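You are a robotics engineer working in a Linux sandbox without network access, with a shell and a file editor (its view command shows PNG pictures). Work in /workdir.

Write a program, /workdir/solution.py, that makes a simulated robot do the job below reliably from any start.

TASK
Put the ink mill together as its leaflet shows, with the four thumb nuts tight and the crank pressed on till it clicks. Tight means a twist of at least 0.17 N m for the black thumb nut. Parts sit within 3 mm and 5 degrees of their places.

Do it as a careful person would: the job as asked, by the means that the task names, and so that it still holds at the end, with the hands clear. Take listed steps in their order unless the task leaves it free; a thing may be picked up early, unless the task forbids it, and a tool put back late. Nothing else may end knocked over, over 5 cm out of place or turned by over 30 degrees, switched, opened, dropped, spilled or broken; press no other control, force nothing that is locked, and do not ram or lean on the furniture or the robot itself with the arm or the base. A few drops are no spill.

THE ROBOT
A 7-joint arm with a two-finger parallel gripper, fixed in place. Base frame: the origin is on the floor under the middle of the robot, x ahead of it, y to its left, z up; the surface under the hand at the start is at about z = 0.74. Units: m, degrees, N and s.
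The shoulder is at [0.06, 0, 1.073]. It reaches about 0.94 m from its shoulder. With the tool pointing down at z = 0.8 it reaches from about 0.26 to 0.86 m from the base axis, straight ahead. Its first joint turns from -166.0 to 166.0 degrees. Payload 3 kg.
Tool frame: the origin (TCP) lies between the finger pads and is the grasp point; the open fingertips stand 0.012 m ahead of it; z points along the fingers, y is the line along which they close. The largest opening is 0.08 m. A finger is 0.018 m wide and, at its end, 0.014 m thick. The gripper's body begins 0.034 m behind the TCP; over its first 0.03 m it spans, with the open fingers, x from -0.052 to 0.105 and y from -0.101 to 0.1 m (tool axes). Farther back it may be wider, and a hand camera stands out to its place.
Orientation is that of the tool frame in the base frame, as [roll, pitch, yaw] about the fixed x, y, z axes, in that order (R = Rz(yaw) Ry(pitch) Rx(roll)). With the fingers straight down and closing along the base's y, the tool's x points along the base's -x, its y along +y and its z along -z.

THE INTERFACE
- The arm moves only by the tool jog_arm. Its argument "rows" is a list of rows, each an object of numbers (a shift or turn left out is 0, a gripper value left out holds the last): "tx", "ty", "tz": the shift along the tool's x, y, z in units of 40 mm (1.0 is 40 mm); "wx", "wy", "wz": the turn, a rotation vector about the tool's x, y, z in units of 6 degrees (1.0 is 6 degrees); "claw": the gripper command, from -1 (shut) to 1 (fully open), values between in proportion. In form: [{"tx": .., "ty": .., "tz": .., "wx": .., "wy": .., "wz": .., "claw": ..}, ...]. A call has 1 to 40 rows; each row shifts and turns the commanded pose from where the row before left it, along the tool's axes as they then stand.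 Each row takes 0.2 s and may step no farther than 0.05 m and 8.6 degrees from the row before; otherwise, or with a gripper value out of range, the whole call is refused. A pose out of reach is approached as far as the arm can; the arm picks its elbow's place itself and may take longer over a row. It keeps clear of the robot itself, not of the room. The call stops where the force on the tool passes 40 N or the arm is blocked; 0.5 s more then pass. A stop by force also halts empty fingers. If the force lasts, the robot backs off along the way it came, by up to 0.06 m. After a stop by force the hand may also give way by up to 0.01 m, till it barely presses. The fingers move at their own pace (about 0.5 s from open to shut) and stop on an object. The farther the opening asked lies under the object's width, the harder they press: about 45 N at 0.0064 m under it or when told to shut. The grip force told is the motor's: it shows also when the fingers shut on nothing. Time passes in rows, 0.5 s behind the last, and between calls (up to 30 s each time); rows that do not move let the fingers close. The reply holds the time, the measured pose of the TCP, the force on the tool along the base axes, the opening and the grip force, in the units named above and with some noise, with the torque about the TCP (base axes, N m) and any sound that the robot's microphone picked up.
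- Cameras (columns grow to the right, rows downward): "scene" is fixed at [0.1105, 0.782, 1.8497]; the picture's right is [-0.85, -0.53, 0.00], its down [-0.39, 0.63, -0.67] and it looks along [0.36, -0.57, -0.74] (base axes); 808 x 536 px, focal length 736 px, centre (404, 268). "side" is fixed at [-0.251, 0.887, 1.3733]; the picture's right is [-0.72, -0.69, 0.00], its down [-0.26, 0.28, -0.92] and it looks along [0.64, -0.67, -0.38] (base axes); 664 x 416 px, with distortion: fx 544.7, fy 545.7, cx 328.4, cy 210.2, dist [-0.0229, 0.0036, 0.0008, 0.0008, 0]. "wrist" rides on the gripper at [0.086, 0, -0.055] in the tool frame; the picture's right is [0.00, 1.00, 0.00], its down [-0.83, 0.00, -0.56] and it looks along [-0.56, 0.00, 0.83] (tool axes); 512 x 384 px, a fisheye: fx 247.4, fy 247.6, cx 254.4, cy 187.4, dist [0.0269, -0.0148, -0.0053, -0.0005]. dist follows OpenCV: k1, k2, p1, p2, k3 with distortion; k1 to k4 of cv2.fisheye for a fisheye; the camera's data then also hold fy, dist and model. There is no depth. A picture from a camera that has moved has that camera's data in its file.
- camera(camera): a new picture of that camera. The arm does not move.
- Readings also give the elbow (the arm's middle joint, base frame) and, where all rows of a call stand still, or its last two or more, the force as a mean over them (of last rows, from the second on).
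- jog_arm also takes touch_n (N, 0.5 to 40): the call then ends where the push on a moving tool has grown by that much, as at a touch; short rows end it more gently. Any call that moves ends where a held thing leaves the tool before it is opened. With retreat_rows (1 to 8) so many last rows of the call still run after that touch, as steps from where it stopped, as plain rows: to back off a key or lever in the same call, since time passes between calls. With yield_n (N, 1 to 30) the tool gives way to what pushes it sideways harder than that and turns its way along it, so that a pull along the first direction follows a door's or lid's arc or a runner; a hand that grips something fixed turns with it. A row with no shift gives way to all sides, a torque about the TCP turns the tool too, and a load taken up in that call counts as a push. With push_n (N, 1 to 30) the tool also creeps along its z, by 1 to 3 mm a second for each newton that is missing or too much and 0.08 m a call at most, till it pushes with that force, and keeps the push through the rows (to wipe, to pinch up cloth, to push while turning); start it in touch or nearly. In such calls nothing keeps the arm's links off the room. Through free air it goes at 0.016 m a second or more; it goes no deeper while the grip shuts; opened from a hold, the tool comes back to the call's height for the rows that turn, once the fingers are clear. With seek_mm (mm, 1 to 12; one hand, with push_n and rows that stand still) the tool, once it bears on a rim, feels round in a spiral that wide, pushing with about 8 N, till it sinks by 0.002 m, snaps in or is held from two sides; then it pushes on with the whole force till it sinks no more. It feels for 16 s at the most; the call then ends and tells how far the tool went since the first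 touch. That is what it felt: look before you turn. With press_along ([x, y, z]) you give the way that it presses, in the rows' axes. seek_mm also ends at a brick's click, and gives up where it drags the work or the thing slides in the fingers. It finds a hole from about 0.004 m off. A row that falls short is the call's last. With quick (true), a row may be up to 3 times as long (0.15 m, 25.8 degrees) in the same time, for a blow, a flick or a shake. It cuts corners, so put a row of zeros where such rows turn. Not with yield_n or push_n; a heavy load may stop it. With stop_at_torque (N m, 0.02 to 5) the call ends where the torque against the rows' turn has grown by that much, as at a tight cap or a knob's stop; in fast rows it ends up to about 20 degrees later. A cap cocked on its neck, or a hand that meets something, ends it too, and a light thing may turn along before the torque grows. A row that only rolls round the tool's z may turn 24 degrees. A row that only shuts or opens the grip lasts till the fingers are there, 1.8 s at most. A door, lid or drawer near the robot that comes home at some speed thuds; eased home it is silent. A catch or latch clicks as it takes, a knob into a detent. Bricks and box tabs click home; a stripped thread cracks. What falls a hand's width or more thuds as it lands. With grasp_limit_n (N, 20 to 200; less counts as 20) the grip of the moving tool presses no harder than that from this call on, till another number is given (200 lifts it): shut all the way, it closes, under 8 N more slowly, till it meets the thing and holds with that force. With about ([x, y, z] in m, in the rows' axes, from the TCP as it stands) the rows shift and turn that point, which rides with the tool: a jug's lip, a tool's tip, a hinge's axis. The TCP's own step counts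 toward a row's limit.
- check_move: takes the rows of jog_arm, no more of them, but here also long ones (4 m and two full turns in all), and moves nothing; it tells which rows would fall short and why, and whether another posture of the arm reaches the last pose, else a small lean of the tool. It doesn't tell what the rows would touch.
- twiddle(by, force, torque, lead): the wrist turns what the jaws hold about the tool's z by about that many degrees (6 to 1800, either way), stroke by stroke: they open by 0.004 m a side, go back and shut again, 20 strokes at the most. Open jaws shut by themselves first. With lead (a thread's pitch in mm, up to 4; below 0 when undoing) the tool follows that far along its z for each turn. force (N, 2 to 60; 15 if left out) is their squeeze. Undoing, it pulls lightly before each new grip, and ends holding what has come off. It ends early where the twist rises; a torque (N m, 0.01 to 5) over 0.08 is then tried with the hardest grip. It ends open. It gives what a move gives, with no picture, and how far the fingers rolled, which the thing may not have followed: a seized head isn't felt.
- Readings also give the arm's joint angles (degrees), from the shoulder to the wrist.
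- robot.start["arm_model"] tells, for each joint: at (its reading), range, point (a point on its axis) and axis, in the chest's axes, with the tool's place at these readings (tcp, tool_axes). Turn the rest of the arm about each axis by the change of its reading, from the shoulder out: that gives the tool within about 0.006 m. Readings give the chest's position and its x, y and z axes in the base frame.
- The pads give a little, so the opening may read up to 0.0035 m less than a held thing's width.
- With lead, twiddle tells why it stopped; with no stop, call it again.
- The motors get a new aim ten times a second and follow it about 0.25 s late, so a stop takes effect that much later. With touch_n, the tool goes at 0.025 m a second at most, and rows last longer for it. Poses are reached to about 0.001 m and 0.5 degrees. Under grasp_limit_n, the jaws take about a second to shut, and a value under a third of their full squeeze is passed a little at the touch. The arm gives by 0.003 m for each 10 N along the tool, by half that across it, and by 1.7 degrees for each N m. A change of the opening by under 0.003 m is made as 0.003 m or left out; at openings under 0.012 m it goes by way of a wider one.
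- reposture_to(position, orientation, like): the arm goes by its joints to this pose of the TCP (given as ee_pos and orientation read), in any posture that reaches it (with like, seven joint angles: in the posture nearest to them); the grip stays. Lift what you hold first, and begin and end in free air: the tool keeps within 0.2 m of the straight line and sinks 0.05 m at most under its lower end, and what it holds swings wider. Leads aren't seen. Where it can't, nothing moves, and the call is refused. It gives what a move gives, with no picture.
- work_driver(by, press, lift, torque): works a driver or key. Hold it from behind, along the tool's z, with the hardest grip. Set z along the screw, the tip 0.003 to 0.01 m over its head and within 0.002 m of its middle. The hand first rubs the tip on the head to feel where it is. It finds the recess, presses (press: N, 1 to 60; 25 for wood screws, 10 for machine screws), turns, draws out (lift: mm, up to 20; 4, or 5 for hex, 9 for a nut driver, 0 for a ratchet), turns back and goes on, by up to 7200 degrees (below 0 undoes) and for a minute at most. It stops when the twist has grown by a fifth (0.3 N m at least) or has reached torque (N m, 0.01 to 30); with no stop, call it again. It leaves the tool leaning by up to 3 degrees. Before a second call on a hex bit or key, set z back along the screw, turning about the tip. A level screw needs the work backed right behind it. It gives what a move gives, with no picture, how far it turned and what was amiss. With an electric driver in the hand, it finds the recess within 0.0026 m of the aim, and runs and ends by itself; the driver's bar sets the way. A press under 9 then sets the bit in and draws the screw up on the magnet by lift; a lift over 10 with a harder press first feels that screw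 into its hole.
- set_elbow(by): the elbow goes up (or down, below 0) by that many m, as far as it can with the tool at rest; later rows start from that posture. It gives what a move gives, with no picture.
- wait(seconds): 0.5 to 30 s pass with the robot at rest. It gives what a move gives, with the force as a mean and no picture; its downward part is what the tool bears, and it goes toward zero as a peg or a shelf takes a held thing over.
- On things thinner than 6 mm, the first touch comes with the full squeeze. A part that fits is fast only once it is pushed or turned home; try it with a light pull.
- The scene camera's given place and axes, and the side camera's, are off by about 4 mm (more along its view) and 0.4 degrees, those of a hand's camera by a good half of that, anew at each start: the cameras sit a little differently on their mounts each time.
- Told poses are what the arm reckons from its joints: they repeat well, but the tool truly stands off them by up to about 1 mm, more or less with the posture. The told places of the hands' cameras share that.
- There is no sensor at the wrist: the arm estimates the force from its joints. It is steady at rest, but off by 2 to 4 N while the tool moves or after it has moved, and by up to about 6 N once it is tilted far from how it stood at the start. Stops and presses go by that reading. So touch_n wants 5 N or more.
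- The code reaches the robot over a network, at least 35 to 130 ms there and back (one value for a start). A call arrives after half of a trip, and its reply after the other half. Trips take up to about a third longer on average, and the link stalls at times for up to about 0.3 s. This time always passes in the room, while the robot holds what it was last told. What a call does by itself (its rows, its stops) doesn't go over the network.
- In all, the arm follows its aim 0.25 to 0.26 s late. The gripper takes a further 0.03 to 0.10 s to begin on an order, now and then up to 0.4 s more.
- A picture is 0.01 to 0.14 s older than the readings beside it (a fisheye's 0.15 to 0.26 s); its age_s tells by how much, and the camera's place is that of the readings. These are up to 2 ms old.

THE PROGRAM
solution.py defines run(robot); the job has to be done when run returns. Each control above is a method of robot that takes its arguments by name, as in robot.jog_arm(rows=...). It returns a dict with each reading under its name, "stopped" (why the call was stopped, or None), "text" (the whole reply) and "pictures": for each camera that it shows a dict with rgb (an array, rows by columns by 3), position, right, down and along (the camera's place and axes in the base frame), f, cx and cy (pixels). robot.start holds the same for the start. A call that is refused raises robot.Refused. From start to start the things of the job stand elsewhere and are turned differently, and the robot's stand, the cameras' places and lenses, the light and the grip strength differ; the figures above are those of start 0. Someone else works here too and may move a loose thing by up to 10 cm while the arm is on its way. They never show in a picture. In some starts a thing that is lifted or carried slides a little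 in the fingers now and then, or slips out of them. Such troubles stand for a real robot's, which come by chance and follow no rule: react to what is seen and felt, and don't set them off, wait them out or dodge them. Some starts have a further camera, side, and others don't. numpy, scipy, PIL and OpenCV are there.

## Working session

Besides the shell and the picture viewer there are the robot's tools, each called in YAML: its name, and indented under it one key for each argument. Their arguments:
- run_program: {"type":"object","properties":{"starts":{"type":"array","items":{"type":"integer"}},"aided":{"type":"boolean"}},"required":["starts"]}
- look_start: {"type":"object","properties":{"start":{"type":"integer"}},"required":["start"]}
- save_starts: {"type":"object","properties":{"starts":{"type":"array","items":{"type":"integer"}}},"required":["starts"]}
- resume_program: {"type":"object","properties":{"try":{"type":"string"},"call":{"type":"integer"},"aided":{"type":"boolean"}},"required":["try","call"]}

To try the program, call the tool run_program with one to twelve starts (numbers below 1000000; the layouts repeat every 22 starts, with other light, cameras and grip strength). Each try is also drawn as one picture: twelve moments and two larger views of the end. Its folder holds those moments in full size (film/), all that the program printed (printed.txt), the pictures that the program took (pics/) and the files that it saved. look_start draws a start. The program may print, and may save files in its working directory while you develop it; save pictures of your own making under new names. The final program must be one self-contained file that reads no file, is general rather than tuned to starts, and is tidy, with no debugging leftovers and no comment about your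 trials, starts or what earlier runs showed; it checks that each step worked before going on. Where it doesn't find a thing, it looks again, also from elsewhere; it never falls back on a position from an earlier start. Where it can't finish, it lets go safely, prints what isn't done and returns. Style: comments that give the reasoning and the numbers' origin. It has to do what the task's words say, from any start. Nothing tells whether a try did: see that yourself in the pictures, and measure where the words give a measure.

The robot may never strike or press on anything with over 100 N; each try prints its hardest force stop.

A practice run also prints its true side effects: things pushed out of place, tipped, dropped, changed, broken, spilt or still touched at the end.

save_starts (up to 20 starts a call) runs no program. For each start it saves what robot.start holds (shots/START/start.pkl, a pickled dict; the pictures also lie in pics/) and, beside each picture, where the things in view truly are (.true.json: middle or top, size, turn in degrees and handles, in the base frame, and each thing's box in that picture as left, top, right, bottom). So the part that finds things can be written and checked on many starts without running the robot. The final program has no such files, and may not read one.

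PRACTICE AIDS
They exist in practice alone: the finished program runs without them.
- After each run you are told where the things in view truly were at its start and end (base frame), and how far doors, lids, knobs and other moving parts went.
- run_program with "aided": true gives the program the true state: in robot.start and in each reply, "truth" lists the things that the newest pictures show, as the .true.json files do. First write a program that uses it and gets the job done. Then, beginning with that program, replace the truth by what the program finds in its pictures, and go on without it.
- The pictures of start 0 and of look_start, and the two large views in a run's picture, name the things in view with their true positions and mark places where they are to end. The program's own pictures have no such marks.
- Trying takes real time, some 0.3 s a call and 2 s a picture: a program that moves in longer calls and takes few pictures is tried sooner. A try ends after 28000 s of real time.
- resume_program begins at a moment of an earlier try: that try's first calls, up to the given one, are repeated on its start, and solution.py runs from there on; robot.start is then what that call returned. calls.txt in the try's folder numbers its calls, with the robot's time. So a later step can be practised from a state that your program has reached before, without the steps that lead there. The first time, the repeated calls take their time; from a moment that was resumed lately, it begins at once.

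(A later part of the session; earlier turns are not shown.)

```bash
cd /workdir/dev; cat p4_arm.py; cat p5_plan.py
```

```text
# ---------------------------------------------------------------- the arm

DOWN = pose(R=np.diag([-1.0, 1.0, -1.0]))  # fingers down, camera on the side of -x
FINGERTIP = 0.012
FLANGE_TO_TCP, WRIST_OFFSET = 0.21, 0.088  # from the arm model's joint axes
UPPER_ARM, FOREARM = 0.3266, 0.3928  # shoulder to elbow to wrist
LONGEST = 0.7145  # of the two together, with the elbow still bent the right way
TOUCH = 6  # N; the force reading is off by up to 4 N in motion


def posture(T):
    """The elbow and the wrist's centre, and the angles of joints 6 and 7, with the tool at T.

    This is the posture of longest reach: elbow up, wrist on the shoulder's side.
    """
    axis = T[:3, 2]
    top = T[:3, 3] - FLANGE_TO_TCP * axis
    toward = unit(SHOULDER - top - ((SHOULDER - top) @ axis) * axis)
    wrist = top + WRIST_OFFSET * toward
    reach = np.linalg.norm(wrist - SHOULDER)
    out = (wrist - SHOULDER) / reach
    along = min((UPPER_ARM ** 2 - FOREARM ** 2 + reach ** 2) / (2 * reach), UPPER_ARM)
    elbow = (SHOULDER + along * out
             + np.sqrt(UPPER_ARM ** 2 - along ** 2) * unit((axis @ out) * out - axis))
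    forearm = unit(wrist - elbow)
    bend = np.degrees(np.arctan2(-forearm @ toward, forearm @ axis))
    roll = np.degrees(np.arctan2(-toward @ T[:3, 1], toward @ T[:3, 0]))
    return elbow, wrist, bend, (roll + 225) % 360 - 225


def polar(T):
    """A pose as distance, bearing and height from the shoulder, lean (two numbers) and spin."""
    bearing = heading(T[:3, 3] - SHOULDER)
    R = (turn(EZ, -bearing) @ T)[:3, :3]
    lean = unit(np.cross(-EZ, R[:, 2])) * angle(-EZ, R[:, 2])
    spin = heading(-(Rotation.from_rotvec(-lean, degrees=True).apply(R[:, 0])))
    return np.array([np.linalg.norm((T[:3, 3] - SHOULDER)[:2]), bearing, T[2, 3], *lean[:2],
                     (spin + 135) % 360 - 135])


def from_polar(x):
    lean = pose(R=Rotation.from_rotvec((x[3], x[4], 0), degrees=True).as_matrix())
    return (shift(*SHOULDER[:2], x[2]) @ turn(EZ, x[1]) @ shift(x[0]) @ lean
            @ turn(EZ, x[5]) @ DOWN)


def straight(A, B, step, degrees=7.0):
    """Poses on the straight way from A (left out) to B."""
    distance, turned = gap(A, B)
    n = max(1, int(np.ceil(max(distance / step, turned / degrees))))
    x = numbers(inv(A) @ B)
    return [A @ motion(x * k / n) for k in range(1, n + 1)]


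def within_reach(T, slack=0.0):
    """Whether the arm gets there with room left in its elbow and its last two joints."""
    _, wrist, bend, roll = posture(T)
    return (0.21 - 10 * slack < np.linalg.norm(wrist - SHOULDER) < LONGEST + slack
            and -5 < bend < 160 and -192 - 5000 * slack < roll < 102 + 5000 * slack)


def raised(T, height):
    return shift(z=height) @ T


class Arm:
    """The robot's controls in terms of poses. `T` is the tool's measured pose."""

    def __init__(self, robot):
        self.robot, self.clicks = robot, 0
        self.read(robot.start)

    def read(self, reply):
        self.T = pose(reply["ee_pos"],
                      Rotation.from_euler("xyz", reply["orientation"], degrees=True).as_matrix())
        self.force = np.array(reply["contact_force"])  #DEV
        self.twist = -np.array(reply["wrist_torque"]) @ self.T[:3, 2]  # against a clockwise roll
        self.width, self.joints, self.elbow = reply["width"], reply["joint angles"], reply["elbow"]
        self.stopped, self.text = reply["stopped"], reply["text"]
        self.clicks += "click" in self.text

    def follow(self, poses, opening=None, **options):
        """Moves through the poses, one a row. Tells whether it came to the last.

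        Rows are counted from the measured pose, so the arm's lag never adds up.
        """
        rows = []
        for before, after in zip([self.T, *poses], poses):
            x = numbers(inv(before) @ after)
            rows.append(dict(zip(("tx", "ty", "tz", "wx", "wy", "wz"),
                                 map(float, np.r_[x[:3] / 0.04, np.degrees(x[3:]) / 6]))))
        if opening is not None:
            rows[0]["claw"] = float(np.clip(opening / 0.04 - 1, -1, 1))
        for first in range(0, len(rows), 40):
            self.read(self.robot.jog_arm(rows=rows[first:first + 40], **options))
            if self.stopped or "out of reach" in self.text:
                return False
        return True

    def move(self, T, step=0.02, **options):
        """Goes straight to T and rests a moment, so that a picture would be a fresh one."""
        return self.follow([*straight(self.T, T, step), T], **options)

    def feel(self, T, step=0.004, touch=TOUCH):
        """Goes straight to T unless it touches something. Tells whether the way was free."""
        return self.follow(straight(self.T, T, step), touch_n=touch)

    def settle(self, T, tolerance=0.5 * MM, degrees=0.4):
        """Nudges the tool to T: the joints stick, so it goes in jumps of up to 1 mm."""
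        for gain in (0.9, 0.7, 0.6, 0.5):
            miss = numbers(inv(self.T) @ T)
            if np.linalg.norm(miss[:3]) < tolerance and np.degrees(np.linalg.norm(miss[3:])) < degrees:
                return
            self.move(self.T @ motion(gain * miss))

    def roll(self, degrees, step=20.0, **options):
        """Turns the tool about its own axis, clockwise as seen from behind it."""
        n = int(np.ceil(abs(degrees) / step))
        self.read(self.robot.jog_arm(rows=[{"wz": degrees / n / 6}] * n, **options))
        return not self.stopped

    def press(self, way, force, **options):
        """Pushes that way (base axes) for a second."""
        along = [float(a) for a in way @ self.T[:3, :3]]
        self.read(self.robot.jog_arm(rows=[{}] * 5, push_n=force, press_along=along, **options))

    def grip(self, opening):
        self.follow([self.T], opening=opening)

    def raise_elbow(self):
        """Left to itself the elbow drifts sideways, till a joint of the shoulder is at its end."""
        if np.linalg.norm(self.elbow - posture(self.T)[0]) > 0.08:
            self.read(self.robot.set_elbow(by=0.3))
            note("elbow", np.linalg.norm(self.elbow - posture(self.T)[0]))  #DEV

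    def untangle(self):
        """Takes a fresh posture, so high up that the swing meets nothing."""
        _, bearing, _, *turned = polar(self.T)
        self.move(raised(self.T, 0.04))
        self.move(from_polar((0.55, bearing, TABLE_Z + 0.38, *turned)), 0.03)
        T = from_polar((0.55, bearing, TABLE_Z + 0.38, 0, 0, 0))
        try:
            self.read(self.robot.reposture_to(
                position=T[:3, 3].tolist(), like=[float(bearing), 0, 0, 105, 0, 70, -45],
                orientation=Rotation.from_matrix(T[:3, :3]).as_euler("xyz", degrees=True).tolist()))
        except self.robot.Refused:
            self.raise_elbow()


# ---------------------------------------------------------------- planning

RELEASE = 3 * MM  # how far each finger backs off a seated part
TALLEST = 0.135  # the finished mill (115 mm) and some air
DETOUR = 5.0  # the cost of taking a part twice

# Manners of gripping, the safest first: by how many degrees the line of closing
# is turned and tilted off the part's own, and by how many mm the hand stays back.
SQUARE = [(0, 0, 0)]
ASKEW = sorted({(k * twist, j * tilt) for j in SIDES for k in SIDES for twist, tilt in (
    (0, 8), (0, 16), (0, 24), (0, 32), (15, 0), (15, 12), (15, 24), (30, 0), (30, 12))})
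SKEWED = [(0, 0, 7), (0, 0, 11), *[(*skew, 0) for skew in ASKEW]]
SHALLOW = [(twist, tilt, 7) for twist in range(-30, 31, 6) for tilt in range(-28, 29, 4)]


@dataclasses.dataclass(eq=False)
class Part:
    kind: Kind
    T: np.ndarray
    mark: float = 1.0
    fitted: bool = False  # it is in the mill, or isn't to be moved at all
    known: bool = False  # which way round it stands has been made sure
    jams: int = 0  # how often it wouldn't go in with its present grip
    failed: list = dataclasses.field(default_factory=list)  # grips that were blocked


@dataclasses.dataclass(eq=False)
class Seat:
    """A part's place in the mill's axes, and how it goes in."""
    kind: Kind
    at: tuple  # mm
    entry: float  # mm before that place, where the narrow fit begins
    turns: tuple = (pose(), turn(EZ, 180))  # the turns of the part that are all the same
    way: tuple = (0, 0, -1)
    short: float = 0.0  # mm before that place, where the fingers have to let go
    proud: float = 0.0  # mm before that place, from where it is screwed or clicked home
    tilt: float = 21.0  # the most that the tool may lean there

    def poses(self, frame):
        return [frame @ pose(np.array(self.at) * MM) @ R for R in self.turns]


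@dataclasses.dataclass
class Plan:
    cost: float
    grip: np.ndarray  # the tool's pose at the part
    width: float
    opening: float
    in_hand: np.ndarray  # the part's pose in the tool's axes, once the jaws have squared it
    goal: np.ndarray = None  # the part's pose afterwards
    final: bool = False  # the goal is the seat, not a better place on the table


def leaflet_steps():
    """The seats in the order of the leaflet."""
    rolls = tuple(turn(EY, a) for a in range(-40, 41, 10))
    return [
        Seat(DISH, (-PITCH, 0, BASE_TOP), 7, short=0.5),  # the fingers meet the ribs round it
        *[Seat(BLOCK, (x, k * WALL_Y, SLOT_FLOOR), WALL_TOP - SLOT_FLOOR)
          for k in SIDES for x in (PITCH, 0, -PITCH)],
        *[Seat(ROLLER, (x, 0, AXLE_Z), 14, rolls) for x in (PITCH, -PITCH)],
        Seat(DRIVE, (0, 0, AXLE_Z), 14, rolls),
        Seat(BAR, (0, -WALL_Y, WALL_TOP), STUD_TOP - WALL_TOP),
        Seat(BAR, (0, WALL_Y, WALL_TOP), STUD_TOP - WALL_TOP, short=10.5),  # a finger meets the gears
        *[Seat(NUT, (j * STUD_X, k * WALL_Y, BAR_TOP), STUD_TOP - BAR_TOP,
               tuple(turn(EZ, a) for a in range(0, 360, 30)), proud=7, tilt=4)
          for j, k in ((-1, -1), (1, 1), (1, -1), (-1, 1))],
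        Seat(HOPPER, (PITCH / 2, 0, BAR_TOP), 10),
        Seat(GUARD, (0, GUARD_Y, BASE_TOP), 20, (pose(),), short=10),
        Seat(CRANK, (0, -68, AXLE_Z), 15, (turn(EY, 90), turn(EY, -90)), way=(0, 1, 0), proud=7),
    ]


class Bench:
    """What is known to stand on the table, and the ways of the hand between it."""

    def __init__(self, frame, leaflet):
        self.frame = Part(FRAME, frame, fitted=True)
        self.parts = [self.frame, Part(LEAFLET, leaflet, fitted=True)]
        # Cells of 1 cm that may hold something unknown, such as the neighbour's
        # things. A cell is struck out once the table has been seen through it.
        cells = np.mgrid[-0.7:0.7:0.01, -0.7:0.7:0.01, 0.008:0.13:0.01].reshape(3, -1).T
        cells = apply(frame, cells)
        self.cells = cells[np.linalg.norm(cells[:, :2] - SHOULDER[:2], axis=1) < 1.0]
        self.doubted = np.zeros(len(self.cells), bool)  # it was seen, and not clear
        self.excused = np.zeros(len(self.cells), bool)  # it was seen against a known thing

    def cover(self, but=None):
        return [(p.kind.shape, p.T) for p in self.parts if p is not but]

    def loose(self, kind=None):
        return [p for p in self.parts if not p.fitted and kind in (None, p.kind)]

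    def carve(self, view):
        grid = np.mgrid[0:view.size[0]:4, 0:view.size[1]:4].T
        known = covered(view, view.on_level(grid.reshape(-1, 2), TABLE_Z), self.cover(), 5 * MM)
        known = cv2.resize(np.float32(known).reshape(grid.shape[:2]), tuple(view.size)) > 0
        clear = cv2.erode(np.uint8(colour_maps(view)["table"]), np.ones((2, 2), np.uint8)) > 0
        pixels = view.project(self.cells)
        seen = view.inside(pixels) & shows(view, "open", pixels)
        u, v = np.clip(np.rint(pixels).astype(int), 0, view.size - 1).T
        keep = ~(seen & clear[v, u] & ~known[v, u])
        self.cells, self.doubted = self.cells[keep], (self.doubted | seen)[keep]
        self.excused = (self.excused | seen & known[v, u])[keep]

    def room(self, T, opening, but=None):
        """How far the hand at T keeps from the table and from the known things."""
        hand, back = hand_shape(round(opening, 3)), inv(T)
        elbow, wrist = posture(T)[:2]
        low = apply(T, hand.corners)[:, 2] - TABLE_Z
        # The fingertips have to come near the table; the rest should keep off it.
        least = min(low[hand.corners[:, 2] < 0].min() - 3 * MM, wrist[2] - TABLE_Z - 0.075)
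        for part in self.parts:
            middle = apply(part.T, part.kind.middle)
            if part is but or np.linalg.norm(middle - T[:3, 3]) > part.kind.radius + 0.35:
                continue
            points = part.kind.points[::4 if part.kind is LEAFLET else 1]
            points = apply(part.T, points)
            points = points[points[:, 2] > TABLE_Z + low.min() - 0.015]
            if len(points):
                way = unit(elbow - wrist)
                off = points - wrist - np.outer(np.maximum((points - wrist) @ way, 0), way)
                away = min(-hand.depth(apply(back, points)).max(),
                           np.sqrt((off * off).sum(1).min()) - 0.075)  # the forearm's radius
                least = min(least, away - (8 * MM if part.kind is LEAFLET else 0))
        return least

    def cost(self, T, opening, but=None, least=1.5 * MM):
        """What speaks against having the hand at T; infinite where it can't be there."""
        if not within_reach(T) or (room := self.room(T, opening, but)) < least:
            return np.inf
        cells = self.cells[self.doubted & ~self.excused]
        cells = cells[np.abs(cells - T[:3, 3]).max(1) < 0.2]
        hits = np.sum(hand_shape(round(opening, 3)).depth(apply(inv(T), cells)) > -3 * MM)
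        return 0.15 * max(0, 10 - room / MM) + 0.7 * np.log1p(hits) + 0.5 * (not within_reach(T, -0.002))

    def grip(self, part, hold, T, back):
        """The grip on a hold with the tool turned as in T and drawn back by so many mm, or None."""
        at, axis, width = hold
        at, line, y = apply(part.T, at), part.T[:3, :3] @ axis, T[:3, 1]
        line = line * np.sign(line @ y)
        squared = pose(at) @ turn(cross(line, y), angle(line, y)) @ pose(-at) @ part.T
        T = pose(at, T[:3, :3])
        # A leaning fingertip reaches lower with its corner, so the hand stays higher.
        T[2, 3] += FINGERTIP * (-T[2, 2] - 1) + 0.009 * abs(T[2, 0]) if abs(y[2]) < 0.01 else 0
        T = T @ shift(z=-back * MM)
        if not within_reach(raised(T, 0.01)) or any(alike(T, B, 0.015, 15) for B in part.failed):
            return None
        skin = apply(inv(T) @ part.T, part.kind.skin)
        between = skin[(np.abs(skin[:, 0]) < 0.01) & (skin[:, 2] < FINGERTIP)
                       & (np.abs(skin[:, 1]) < width / 2 + 0.012), 1]
        needed = width if angle(line, y) < 1 else 2 * np.abs(between).max(initial=width / 2)
        for play in (7 * MM, 4 * MM, 2.5 * MM):
            opening = round(min(max(needed + 2 * play, 0.013), 0.08), 3)
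            hand = hand_shape(opening)
            low = apply(T, hand.corners[hand.corners[:, 2] > 0])[:, 2].min()
            grip = T @ shift(z=max(TABLE_Z + 2 * MM - low, 0) / T[2, 2])
            skin = apply(inv(grip) @ part.T, part.kind.skin)
            facing = part.kind.normals @ (y @ part.T[:3, :3])
            on_pad = (np.abs(skin[:, 0]) < 0.009) & (skin[:, 2] < FINGERTIP - min(3 * MM, width))
            if not (np.any(on_pad & (facing > 0.6)) and np.any(on_pad & (facing < -0.6))):
                continue
            if width > 3 * MM and hand.depth(apply(inv(grip) @ part.T, part.kind.points)).max() > -MM:
                continue
            cost = self.cost(grip, opening, part) + 0.1 * (7 - play / MM)
            if cost < np.inf:
                if abs(y[2]) < 0.1 < angle(line, y) and any(
                        overlap(part.kind, squared, *other, 0) for other in self.cover(part)):
                    return None
                return Plan(cost + 0.03 * angle(T[:3, 2], -EZ) + 0.1 * angle(line, y) + 0.2 * back,
                            grip, width, opening, inv(grip) @ squared)
        return None

    def grips(self, part, manner):
        """The ways to take a part where it lies.

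        The hand may always lean about the line of closing. With a skew that
        line is also turned or tilted, and the part gives way as the jaws shut.
        """
        found = []
        for rank, hold in enumerate(part.kind.holds):
            line = part.T[:3, :3] @ hold[1]
            if abs(line[2]) > 0.35:
                continue
            for side, (twist, tilt, back), lean in itertools.product(SIDES, manner, range(-60, 61, 10)):
                if twist and np.allclose(hold[0][:2], 0) and part.kind in (NUT, HOPPER):
                    continue  # round things have holds all round
                y = apply(turn(EZ, twist), unit(side * line * (1, 1, 0)))
                T = turn(y, lean) @ pose(R=np.array([cross(y, -EZ), y, -EZ]).T) @ turn(EX, tilt)
                if plan := self.grip(part, hold, T, back):
                    plan.cost += 0.3 * (rank > 0 and part.kind.period > 0)
                    found.append(plan)
        return found

    def in_the_way(self, part, manner):
        """Loose neighbours without which the part could be taken in that manner."""
        for other in self.loose():
            apart = np.linalg.norm((other.T - part.T)[:2, 3]) - other.kind.radius - part.kind.radius
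            if other is not part and apart < 0.08:
                self.parts.remove(other)
                freed = self.grips(part, manner)
                self.parts.append(other)
                if freed:
                    yield other

    def direct(self, part, seat, grips):
        """The best grip that also suits the seat, or None."""
        best, way = None, self.frame.T[:3, :3] @ seat.way
        for plan, goal in itertools.product(grips, seat.poses(self.frame.T)):
            T = pose(-seat.short * MM * way) @ goal @ inv(plan.in_hand)
            lean = angle(T[:3, 2], -EZ)
            if lean > seat.tilt or plan.width < 0.01 or (best and plan.cost + 0.06 * lean >= best.cost):
                continue
            if seat.kind is NUT and abs(polar(T)[5]) > 31:
                continue  # the camera on the robot's side leaves the hand most room to turn
            if seat.kind is CRANK and np.linalg.norm((plan.in_hand[:3, 3])) > 0.03:
                continue  # only a hold on the hub pushes it straight
            cost = plan.cost + 0.06 * lean + max(
                self.cost(pose(-back * MM * way) @ T, plan.width + 2 * RELEASE, part, 0.5 * MM)
                for back in (0, seat.entry + 10))
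            if cost < (best.cost if best else np.inf):
                best = dataclasses.replace(plan, cost=cost, goal=goal, final=True)
        return best

    def free_spots(self, part):
        """Places on bare table at a handy distance, the roomiest first."""
        bearing = heading(self.frame.T[:3, 3] - SHOULDER)
        spots = np.array([from_polar((r, bearing + a, TABLE_Z, 0, 0, 0))[:3, 3]
                          for r in np.arange(0.40, 0.73, 0.02) for a in range(-30, 31, 2)])
        taken = [apply(p.T, p.kind.points[::5]) for p in self.parts if p is not part]
        taken = np.concatenate([*taken, self.cells[self.cells[:, 2] < TABLE_Z + 0.01]])
        free = cKDTree(taken[:, :2]).query(spots[:, :2])[0] - part.kind.radius
        # The hand reaches 0.11 m sideways, from 4 cm up.
        roomy = cKDTree(taken[taken[:, 2] > TABLE_Z + 0.04, :2]).query(spots[:, :2])[0] - 0.08
        merit = (np.minimum(np.minimum(free, roomy), 0.05)
                 - 0.03 * np.linalg.norm(spots - part.T[:3, 3], axis=1))
        return [spots[k] for k in np.argsort(-merit) if free[k] > 0.01][:24:6]

    def aside(self, part, grips):
        """The best way to put a part down on a free spot, upright or nearer to it; or None."""
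        best = None
        for spot, plan in itertools.product(self.free_spots(part), grips):
            held, y = plan.grip @ plan.in_hand, plan.grip[:3, 1]
            up = max((held[:3, :3] @ rest[2, :3] for rest in part.kind.rests[:part.kind.usual]),
                     key=lambda u: u[2])
            if abs(up @ y) > 0.6 or (best and plan.cost >= best.cost):
                continue
            if angle(up, EZ) > 120:  # it takes two quarter turns
                up = unit(cross(up, y)) * np.sign(cross(up, y) @ plan.grip[:3, 2] + 1e-9) * -1
            upright = turn(cross(up, EZ), angle(up, EZ)) @ held
            for yaw in range(0, 360, 30):
                goal = turn(EZ, yaw) @ upright
                goal[:2, 3] += (spot - apply(goal, part.kind.middle))[:2]
                goal[2, 3] += TABLE_Z - apply(goal, part.kind.shape.corners)[:, 2].min()
                T = goal @ inv(plan.in_hand)
                cost = plan.cost + 0.002 * gap(T, plan.grip)[1] + 0.01 * angle(T[:3, 2], -EZ)
                low = apply(T, hand_shape(plan.opening).corners)[:, 2].min()
                if low > TABLE_Z - 2 * MM and (not best or cost < best.cost):
                    cost += self.cost(T, plan.opening, part)
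                    if cost < (best.cost if best else np.inf):
                        best = dataclasses.replace(plan, cost=cost, goal=goal, final=False)
        return best

    def plan(self, part, seat, grips=None, manners=(SQUARE, SKEWED, SHALLOW), near=None):
        """Straight to the seat if that is handy, else first to a better place on the table.

        Grips `near` the given one are preferred, so that the hand doesn't waver.
        """
        for manner in manners:
            found = grips or self.grips(part, manner)
            for plan in found:
                plan.cost += near is not None and not alike(plan.grip, near, 0.015, 12)
            found.sort(key=lambda plan: plan.cost)
            direct = self.direct(part, seat, found) if seat else None
            if direct and direct.cost < found[0].cost + DETOUR:
                return direct
            aside = self.aside(part, found) if found else None
            handy = aside is None or np.linalg.norm(part.T[:2, 3] - aside.goal[:2, 3]) < 0.06
            if direct or aside:
                return direct if direct and handy else aside
        return None

    def route(self, A, B, opening, load=None, but=None):
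        """Rows from A to B: up, across in an arc round the robot, down. `load` is held, in the tool's axes."""
        hang = max(FINGERTIP, *(np.max(T[2, 3] - apply(T, load)[:, 2]) for T in (A, B))
                   ) if load is not None else FINGERTIP
        a, b = polar(A), polar(B)
        tries = [(0, 0)] if alike(A, B, 0.03, 20) else []
        tries += [(TABLE_Z + TALLEST + hang + more, pull)
                  for more in (0, 0.06) for pull in (0, 0.06, 0.12, 0.2)]
        best = None
        for height, pull in tries:
            stops = [a, b]
            if height:
                tops = [np.r_[x[:2], max(height, min(a[2], b[2])), x[3:]] for x in (a, b)]
                inner = [np.r_[max(x[0] - pull, min(x[0], 0.4)), x[1:]] for x in tops]
                stops = [a, tops[0], *inner, tops[1], b]
            poses = []
            for x, y in zip(stops, stops[1:]):
                change = np.abs(y - x)
                far = np.linalg.norm([change[0], max(x[0], y[0]) * np.radians(change[1]), change[2]])
                turned = abs(y[1] + y[5] - x[1] - x[5]) + np.hypot(*change[3:5]) + 0.8 * change[1]
                n = int(np.ceil(max(far / 0.035, turned / 7.5) - 0.01))
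                poses += [from_polar(x + (y - x) * (k + 1) / n) for k in range(n)]
            room = min([0.012] + [self.room(T, opening, but) if within_reach(T, 0.002) else -1
                                  for T in poses[:-1] if T[2, 3] > height - MM])
            if load is not None:
                room = min([room] + [-LEAFLET.shape.depth(apply(inv(self.parts[1].T) @ T, load)).max()
                                     for T in poses[:-1] if T[2, 3] > height - MM])
            if not best or room > best[0]:
                best = room, poses
            if room >= 0.012:
                break
        return [*best[1], B] if best[0] > 0 else None
```

```bash
cd /workdir/dev; cat p6_job.py
```

```text
# ---------------------------------------------------------------- the job

HOVER = 0.055  # over a grip: the fingertips clear the part and the camera is near it
LIKELY = 0.33  # a lower mark is taken for something else, such as a brush or a shadow
SEATED = 2.3 * MM  # the 3 mm that the task allows, less what a picture is good to
TIGHT = 0.27  # N m: the 0.17 that is asked for and twice the scatter of the reading
LEAD, THREAD = 1.0 * MM, 6 * 360  # a nut sinks 1 mm a turn and has 6 mm to go

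# How far a thing may be from where it is expected: along x, y, z (m) and about them (rad).
AS_TAKEN = (1.5 * MM, 0.5 * MM, 1 * MM, 0.005, 0.005, 0.01)  # in the tool's axes
SLID = (5 * MM, 1 * MM, 5 * MM, 0.03, 0.2, 0.03)  # the pads fix all but three freedoms
NEARLY_THERE = (2 * MM, 2 * MM, 1.5 * MM, 0.003, 0.003, 0.005)  # the arm's own errors
IN_SEAT = (1 * MM, 1 * MM, 3 * MM, 0.03, 0.03, 0.03)


class Trouble(Exception):
    """A step didn't work."""


class Job:
    def __init__(self, robot):
        self.robot, self.arm = robot, Arm(robot)
        self.camera = inv(self.arm.T) @ View(robot.start["pictures"]["wrist"]).told
        self.mount, self.bench = pose(), None
        self.held = self.hold = None  # the part in the jaws, and the plan by which it is held
        self.hold_width, self.taken_from = 0.0, None

    # ------------------------------------------------------------ looking and going

    def view(self, picture):
        view = View(picture, self.mount)
        view.tool = view.told @ inv(self.camera)
        view.cover = [(hand_shape(round(self.arm.width, 3), False), view.tool)]
        return view

    def picture(self, camera="wrist"):
        return self.robot.camera(camera=camera)["pictures"][camera]

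    def look(self):
        return self.view(self.picture())

    def go(self, T, opening=None):
        """Takes the hand to T, over and round everything on the table."""
        arm = self.arm
        load = None if self.held is None else apply(self.hold.in_hand, self.held.kind.shape.corners)
        for _ in range(2):
            if not alike(arm.T, T, 0.03, 20):
                arm.raise_elbow()
            poses = self.bench.route(arm.T, T, max(arm.width, opening or 0), load, self.held)
            if poses is None:
                raise Trouble("there is no free way for the hand")
            arrived = arm.follow(poses, opening)
            self.check_grip()
            if arrived or alike(arm.T, T, 5 * MM, 3):
                return
            arm.untangle()
        raise Trouble("the arm was stopped on its way")

    def overviews(self):
        """Pictures of the whole table: those of the start, then new ones from above the leaflet."""
        yield View(self.robot.start["pictures"]["scene"])
        yield self.view(self.robot.start["pictures"]["wrist"])
        for bearing in (0, -30, 30):
            self.arm.move(from_polar((0.45, bearing, TABLE_Z + 0.32, 0, 0, 0)), 0.035)
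            yield self.look()
            yield View(self.picture("scene"))

    def locate(self):
        """Finds the frame and the leaflet, calibrates the hand's camera and finds the parts."""
        views = []
        for view in self.overviews():
            views.append(view)
            for _, _, frame in detect([FRAME], [view], [])[:1]:
                leaflets = [T for v in views if (T := find_leaflet(v, frame)) is not None]
                if leaflets and (near := self.circle(frame, leaflets[0])):
                    self.take_stock(near + self.survey())
                    return self.bench.carve(views[0])
        raise Trouble("the frame and its leaflet aren't to be seen")

    def circle(self, frame, leaflet):
        """Views of the frame from four sides, if they bear out its pose."""
        self.bench, pictures = Bench(frame, leaflet), []
        for spin in (-90, 0, 90, 180):
            self.go(from_polar((*polar(frame @ DOWN)[:2], TABLE_Z + 0.15, 0, 0, spin)), 0.08)
            pictures.append(self.picture())
        hands = [self.view(p).cover for p in pictures]
        # From afar the frame looks much the same when it is turned end for end.
        turned = frame @ shift(y=25.7 * MM) @ turn(EZ, 180)
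        mount, frame, support = max((calibrate(pictures, T, hands) for T in (frame, turned)),
                                    key=lambda found: found[2])
        note("calibrated", numbers(mount), support)  #DEV
        if support < 0.45:
            return []
        self.mount, self.bench.frame.T = mount, frame
        return [self.view(p) for p in pictures]

    def survey(self):
        """Views of the whole work area. From 0.21 m up they overlap by about half."""
        views = []
        for x, y in ((0, 0), (0, 1), (-1, 1), (-1, 0), (-1, -1), (0, -1)):
            stop = polar(self.bench.frame.T @ shift(0.25 * x - 0.02, 0.27 * y, 0.21) @ DOWN)
            self.go(from_polar(np.r_[np.clip(stop[0], 0.32, 0.77), stop[1:]]), 0.08)
            views.append(self.look())
        return views

    def take_stock(self, views, odd_rests=False):
        """Strikes out loose parts that are gone from their places and looks for those that lack."""
        bench = self.bench
        for part in bench.loose():
            sights = [part.kind.likeness(v, part.T, bench.cover(part)) for v in views
                      if np.linalg.norm(v.eye - part.T[:3, 3]) < 0.35]
            shares = [share for share, seen in sights if seen > 0.6]
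            if shares and max(shares) < 0.25:
                note("gone", part.kind.name, shares, apply(inv(bench.frame.T), part.T[:3, 3]))  #DEV
                bench.parts.remove(part)
        lacking = [kind for kind, n in WANTED.items() if sum(p.kind is kind for p in bench.parts) < n]
        for mark, kind, T in detect(lacking, views, bench.cover(), odd_rests):
            note("found", kind.name, mark, apply(inv(bench.frame.T), T[:3, 3]), T[2, :3])  #DEV
            if mark > LIKELY:
                bench.parts.append(Part(kind, T, mark))
        for view in views:
            bench.carve(view)

    def search(self, kind):
        """Looks for a part that isn't where it was: from higher up, then all over the table."""
        distance, bearing = polar(self.arm.T)[:2]
        self.go(from_polar((min(distance, 0.72), bearing, TABLE_Z + 0.2, 0, 0, 0)), 0.08)
        known = set(self.bench.loose(kind))
        self.take_stock([self.look()], odd_rests=True)
        if set(self.bench.loose(kind)) <= known:
            self.take_stock(self.survey(), odd_rests=True)

    # ------------------------------------------------------------ taking a part

    def choose(self, seat):
        """The part that goes into the seat most easily, or else a neighbour that hems it in."""
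        bench, kind = self.bench, seat.kind
        if not bench.loose(kind):
            self.search(kind)
        left = WANTED[kind] - sum(p.kind is kind and p.fitted for p in bench.parts)
        loose = sorted(bench.loose(kind), key=lambda p: -p.mark)[:left]
        if not loose:
            raise Trouble("none is to be seen")
        if kind is GUARD and not loose[0].known:
            self.tell_sides(loose[0])
        for manner in (SQUARE, SKEWED, SHALLOW):
            plans = [(plan, p) for p in loose if (plan := bench.plan(p, seat, manners=[manner]))]
            if plans:
                return min(plans, key=lambda found: found[0].cost + DETOUR * (not found[0].final))
            for other in bench.in_the_way(loose[0], manner):
                if plan := bench.plan(other, None, manners=[SQUARE]):
                    return plan, other
        loose[0].failed.clear()
        raise Trouble("the hand can't get at it")

    def tell_sides(self, guard):
        """From above both sides of the guard look alike; only one has the recess for the gears."""
        stops = []
        for side, away, pull in itertools.product(SIDES, (0.05, 0.02, 0.08), (0, 0.04, 0.08, 0.12)):
            stop = polar(guard.T @ turn(EZ, 90 * side) @ shift(-away, 0, 0.125) @ DOWN)
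            T = from_polar(stop - (pull, 0, 0, 0, 0, 0))
            stops.append((self.bench.cost(T, 0.08, least=0.01) + 20 * pull, T))
        self.go(min(stops, key=lambda stop: stop[0])[1], 0.08)
        view, cover = self.look(), self.bench.cover(guard)
        found = [examine(GUARD, [view], guard.T @ turn(EZ, a), cover, (14, 8, 4, 2, 2)) for a in (0, 180)]
        note("guard sides", [f[1] for f in found])  #DEV
        for f in found: sketch("side%d" % (100 * f[1]), view, [(GUARD.shape, f[0])], cover)  #DEV
        T, mark = max(found, key=lambda f: f[1])
        if mark < LIKELY:
            self.miss(guard, "it isn't where it was")
        guard.T, guard.known = T, True

    def miss(self, part, why):
        """Gives up what was known of a part's place and looks for it anew."""
        note("MISS", why)  #DEV
        self.bench.parts.remove(part)
        self.held = None
        self.search(part.kind)
        raise Trouble(why)

    def approach(self, part, seat, plan):
        """Hovers over the part and looks, till the planned grip is right under the hand."""
        for _ in range(4):
            hover = raised(plan.grip, HOVER)
            self.go(hover, plan.opening)
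            view, cover = self.look(), self.bench.cover(part)
            T, mark = examine(part.kind, [view], part.T, cover, (14, 8, 4, 2))
            # Parallel edges can catch a fit, so it also starts a little nearer and farther.
            ahead = 2.5 * MM * unit((T[:3, 3] - view.eye) * (1, 1, 0))
            T, mark = max((examine(part.kind, [view], pose(k * ahead) @ T, cover, (3, 2, 2))
                           for k in (0, -1, 1)), key=lambda found: found[1])
            note("close look", part.kind.name, mark, numbers(inv(part.T) @ T))  #DEV
            sketch("near", view, [(part.kind.shape, T)], cover)  #DEV
            if mark < LIKELY:
                self.miss(part, "it isn't where it was")
            part.T, part.mark = T, mark
            self.take_stock([view])
            plan = self.bench.plan(part, seat, near=plan.grip)
            if plan is None or part not in self.bench.parts:
                raise Trouble("the hand can't get at it")
            if np.linalg.norm((plan.grip - hover)[:2, 3]) < 0.012 and gap(plan.grip, hover)[1] < 12:
                return plan
        raise Trouble("it can't be made out")

    def take(self, part, plan):
        arm = self.arm
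        note("take", plan.cost, plan.final, plan.width, plan.opening, polar(plan.grip), "skew", gap(plan.grip @ plan.in_hand, part.T)[1], plan.in_hand[:3, 3] / MM)  #DEV
        arm.move(raised(plan.grip, HOVER - 0.01), opening=plan.opening)
        blocked = not arm.feel(plan.grip, 0.005) and arm.T[2, 3] > plan.grip[2, 3] + 3 * MM
        if not blocked:
            arm.grip(0)
        note("gripped", arm.width, numbers(inv(plan.grip) @ arm.T))  #DEV
        # The pads give by up to 3.5 mm; a skewed part keeps the jaws a little wider.
        widest = max(plan.width + 3 * MM, plan.opening - 6 * MM)
        if blocked or not max(plan.width - 4 * MM, MM) < arm.width < widest:
            arm.grip(plan.opening)
            arm.move(raised(plan.grip, HOVER))
            part.failed.append(plan.grip)
            raise Trouble("the fingers don't get hold of it")
        in_hand = inv(arm.T) @ plan.grip @ plan.in_hand
        in_hand[1, 3] = plan.in_hand[1, 3]  # the jaws have centred it
        self.held, self.hold_width, self.taken_from = part, arm.width, arm.T @ in_hand
        self.hold = dataclasses.replace(plan, cost=0, in_hand=in_hand)
        arm.move(raised(arm.T, 0.04), 0.012)
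        self.check_hold(self.look())

    def check_grip(self):
        if self.held and self.arm.width < max(self.hold_width - 6 * MM, 0.4 * self.hold_width):
            self.miss(self.held, "it slipped out of the fingers")

    def check_hold(self, view):
        """Measures how the part sits in the jaws, where it may have slid."""
        self.check_grip()
        kind, cover = self.held.kind, self.bench.cover(self.held)

        def tried(spread, reaches):
            T, support = fit(kind.shape, [view], view.tool @ self.hold.in_hand, spread, reaches,
                             cover, view.tool)
            return support * min(1, 1.4 * kind.likeness(view, T, cover)[0]), T

        mark, T = tried(AS_TAKEN, (4, 3, 2))
        other, slid = tried(SLID, (12, 8, 5, 3, 2))
        note("in hand", self.arm.width, mark, numbers(inv(view.tool) @ T @ inv(self.hold.in_hand)), other, numbers(inv(view.tool) @ slid @ inv(self.hold.in_hand)), "SLID" * bool(other > mark + 0.12))  #DEV
        self.held.T = slid if other > mark + 0.12 else T
        self.hold.in_hand = inv(view.tool) @ self.held.T
        sketch("held", view, [(kind.shape, self.held.T)], cover)  #DEV

    # ------------------------------------------------------------ putting it down

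    def let_go(self, opening):
        self.held.T, self.held = self.arm.T @ self.hold.in_hand, None
        self.arm.grip(opening)
        self.arm.move(raised(self.arm.T, 0.045), 0.01)

    def put_down(self, place):
        """Sets the held part on the table."""
        self.go(raised(place @ inv(self.hold.in_hand), 0.02))
        self.check_hold(self.look())
        down = place @ inv(self.hold.in_hand)
        self.arm.move(raised(down, 0.012))
        self.arm.feel(raised(down, -0.004), 0.003)
        self.check_grip()
        self.held.failed.clear()
        self.held.jams = 0
        self.let_go(self.hold.opening)

    def frame_in(self, view):
        """The frame's pose as this picture has it, which takes in the arm's own errors here."""
        bench = self.bench
        T, support = fit(FRAME.shape, [view], bench.frame.T, NEARLY_THERE, (5, 3, 2),
                         bench.cover(bench.frame), pose(view.tool[:3, 3]))
        note("frame", support, numbers(inv(bench.frame.T) @ T))  #DEV
        return T if support > 0.4 else bench.frame.T

    def put_in(self, seat, goal):
        """Lines the held part up with its seat by sight, then eases it in by feel."""
        part, bench, arm = self.held, self.bench, self.arm
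        way, in_mill = bench.frame.T[:3, :3] @ seat.way, inv(bench.frame.T) @ goal

        def before(mm):
            return pose(-mm * MM * way) @ place @ inv(self.hold.in_hand)

        def left():
            return way @ (before(seat.short) - arm.T)[:3, 3] / MM

        place = goal
        for _ in range(3):
            self.go(before(seat.entry + 8))
            view = self.look()
            self.check_hold(view)
            place = self.frame_in(view) @ in_mill
            if alike(before(seat.entry + 8), arm.T, 3 * MM, 2):
                break
            if not bench.direct(part, seat, [self.hold]):
                raise Trouble("it has slid in the fingers")
        arm.move(before(seat.entry + 2.5), 0.004)
        arm.settle(before(seat.entry + 2.5))
        arm.feel(before(seat.short or -2), 0.003)
        note("felt", left(), numbers(inv(before(0)) @ arm.T), arm.force)  #DEV
        clicks = arm.clicks
        if left() > 2 and arm.width > 0.5 * self.hold_width:
            arm.press(way, 30 if part.kind is CRANK else 8, seek_mm=3)
            note("sought", left(), numbers(inv(before(0)) @ arm.T), arm.force)  #DEV
        self.check_grip()
        if left() > seat.proud + 2:
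            arm.move(pose(-(seat.entry + 8 - left()) * MM * way) @ arm.T, 0.004)
            part.jams += 1
            raise Trouble("it doesn't go in")
        opening = self.hold.width + 2 * RELEASE
        if part.kind is NUT:
            self.screw(place, opening)
        self.let_go(opening)
        part.T, part.fitted = goal, True
        if part.kind is CRANK:
            note("clicks", arm.clicks - clicks)  #DEV
            self.robot.wait(seconds=5)
            part.T = bench.frame.T @ pose(in_mill[:3, 3])
        self.inspect(part, seat)

    def inspect(self, part, seat):
        """Checks by sight that a part sits in its seat and doesn't stand proud of it."""
        bench, view = self.bench, self.look()
        home = self.frame_in(view) @ inv(bench.frame.T) @ part.T
        way, cover = bench.frame.T[:3, :3] @ seat.way, bench.cover(part)
        found = []
        for mm in np.arange(0, seat.entry + 4, 4):
            T, support = fit(part.kind.shape, [view], pose(-mm * MM * way) @ home, IN_SEAT, (5, 3, 2), cover)
            proud = way @ (home - T)[:3, 3]
            found.append((support - 0.1 * (proud > SEATED), proud, T))
        support, proud, T = max(found, key=lambda f: f[0])
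        note("seated", support, proud / MM, part.kind.likeness(view, T, cover), numbers(inv(home) @ T), "PROUD" * bool(proud > SEATED))  #DEV
        sketch("in", view, [(part.kind.shape, T)], cover)  #DEV

    def screw(self, place, opening):
        """Runs the nut that is held on its stud down, stroke by stroke, till it is tight."""
        arm, nut = self.arm, self.held
        nut.T, height = place, arm.T[2, 3]
        turned, idle = 0, []  # idle: what the twist reads while the nut runs free

        def over(spin, z):
            return from_polar((*polar(place @ DOWN)[:2], z, 0, 0, spin))

        def free(spin):
            return self.bench.room(over(spin, height - 0.007), opening, nut) > 1.5 * MM

        def regrip(spin, squeeze):
            arm.grip(opening)
            idle.append(arm.twist)
            arm.roll(polar(arm.T)[5] - spin)
            # The hand follows the thread in steps, half a stroke ahead of the nut.
            arm.move(over(spin, height - min(turned + (spin - last) / 2, THREAD) / 360 * LEAD))
            idle.append(arm.twist)
            arm.grip(squeeze)
            if arm.width < self.hold_width - 2 * MM:
                self.miss(nut, "it fell off its stud")

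        first = max(itertools.takewhile(free, range(0, 171, 10)), default=30)
        last = min(itertools.takewhile(free, range(0, -91, -10)), default=-30)
        while turned < 2 * THREAD:
            spin = polar(arm.T)[5]
            loose = arm.roll(max(spin - last, 10), 20 if turned < 0.85 * THREAD else 8, stop_at_torque=0.3)
            turned += spin - polar(arm.T)[5]
            note("stroke", first, last, turned, loose, arm.twist, arm.width)  #DEV
            if not loose or turned > THREAD:
                # In motion the reading is too rough, so the twist is read at rest, step by step.
                regrip(min(first, max(polar(arm.T)[5], last + 60)), 0)
                twists = [0]
                while len(twists) < 14:
                    arm.roll(4)
                    twists.append(arm.twist - np.median(idle))
                    if min(twists[-2:]) > TIGHT:
                        note("tight", turned, np.median(idle), np.std(idle), np.array(twists))  #DEV
                        return
                note("not tight", turned, np.median(idle), np.array(twists))  #DEV
                turned += 4 * 13
            regrip(first, self.hold_width - 2 * MM)
        raise Trouble("it doesn't come tight")

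    def fill(self, seat):
        """Gets a part into the seat, by way of a better place on the table where that is needed."""
        why = "it took too many tries"
        for _ in range(10):
            try:
                if self.held is None:
                    plan, part = self.choose(seat)
                    self.take(part, self.approach(part, seat if part.kind is seat.kind else None, plan))
                part = self.held
                ready = part.kind is seat.kind and part.jams < 2
                plan = self.bench.plan(part, seat if ready else None, [self.hold])
                if plan and plan.final:
                    return self.put_in(seat, plan.goal)
                self.put_down(plan.goal if plan else self.taken_from)
            except Trouble as trouble:
                note("TROUBLE", trouble)  #DEV
                why = trouble
        raise Trouble(why)

    def withdraw(self):
        """Puts down what is still held and takes the hand well clear of the mill."""
        if self.held:
            self.put_down(self.taken_from)
        self.go(from_polar((0.45, polar(self.arm.T)[1], TABLE_Z + 0.28, 0, 0, 0)), 0.08)


def run(robot):
    robot = Logged(robot)  #DEV
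    job = Job(robot)
    first = restore(job)  #DEV
    if first is None:  #DEV
        job.locate()
    for n, seat in enumerate(leaflet_steps()):
        if n < (first or 0):  #DEV
            continue  #DEV
        store(job, n)  #DEV
        try:
            job.fill(seat)
        except Trouble as trouble:
            print("Not done:", seat.kind.name, trouble)
            break
    job.withdraw()
```

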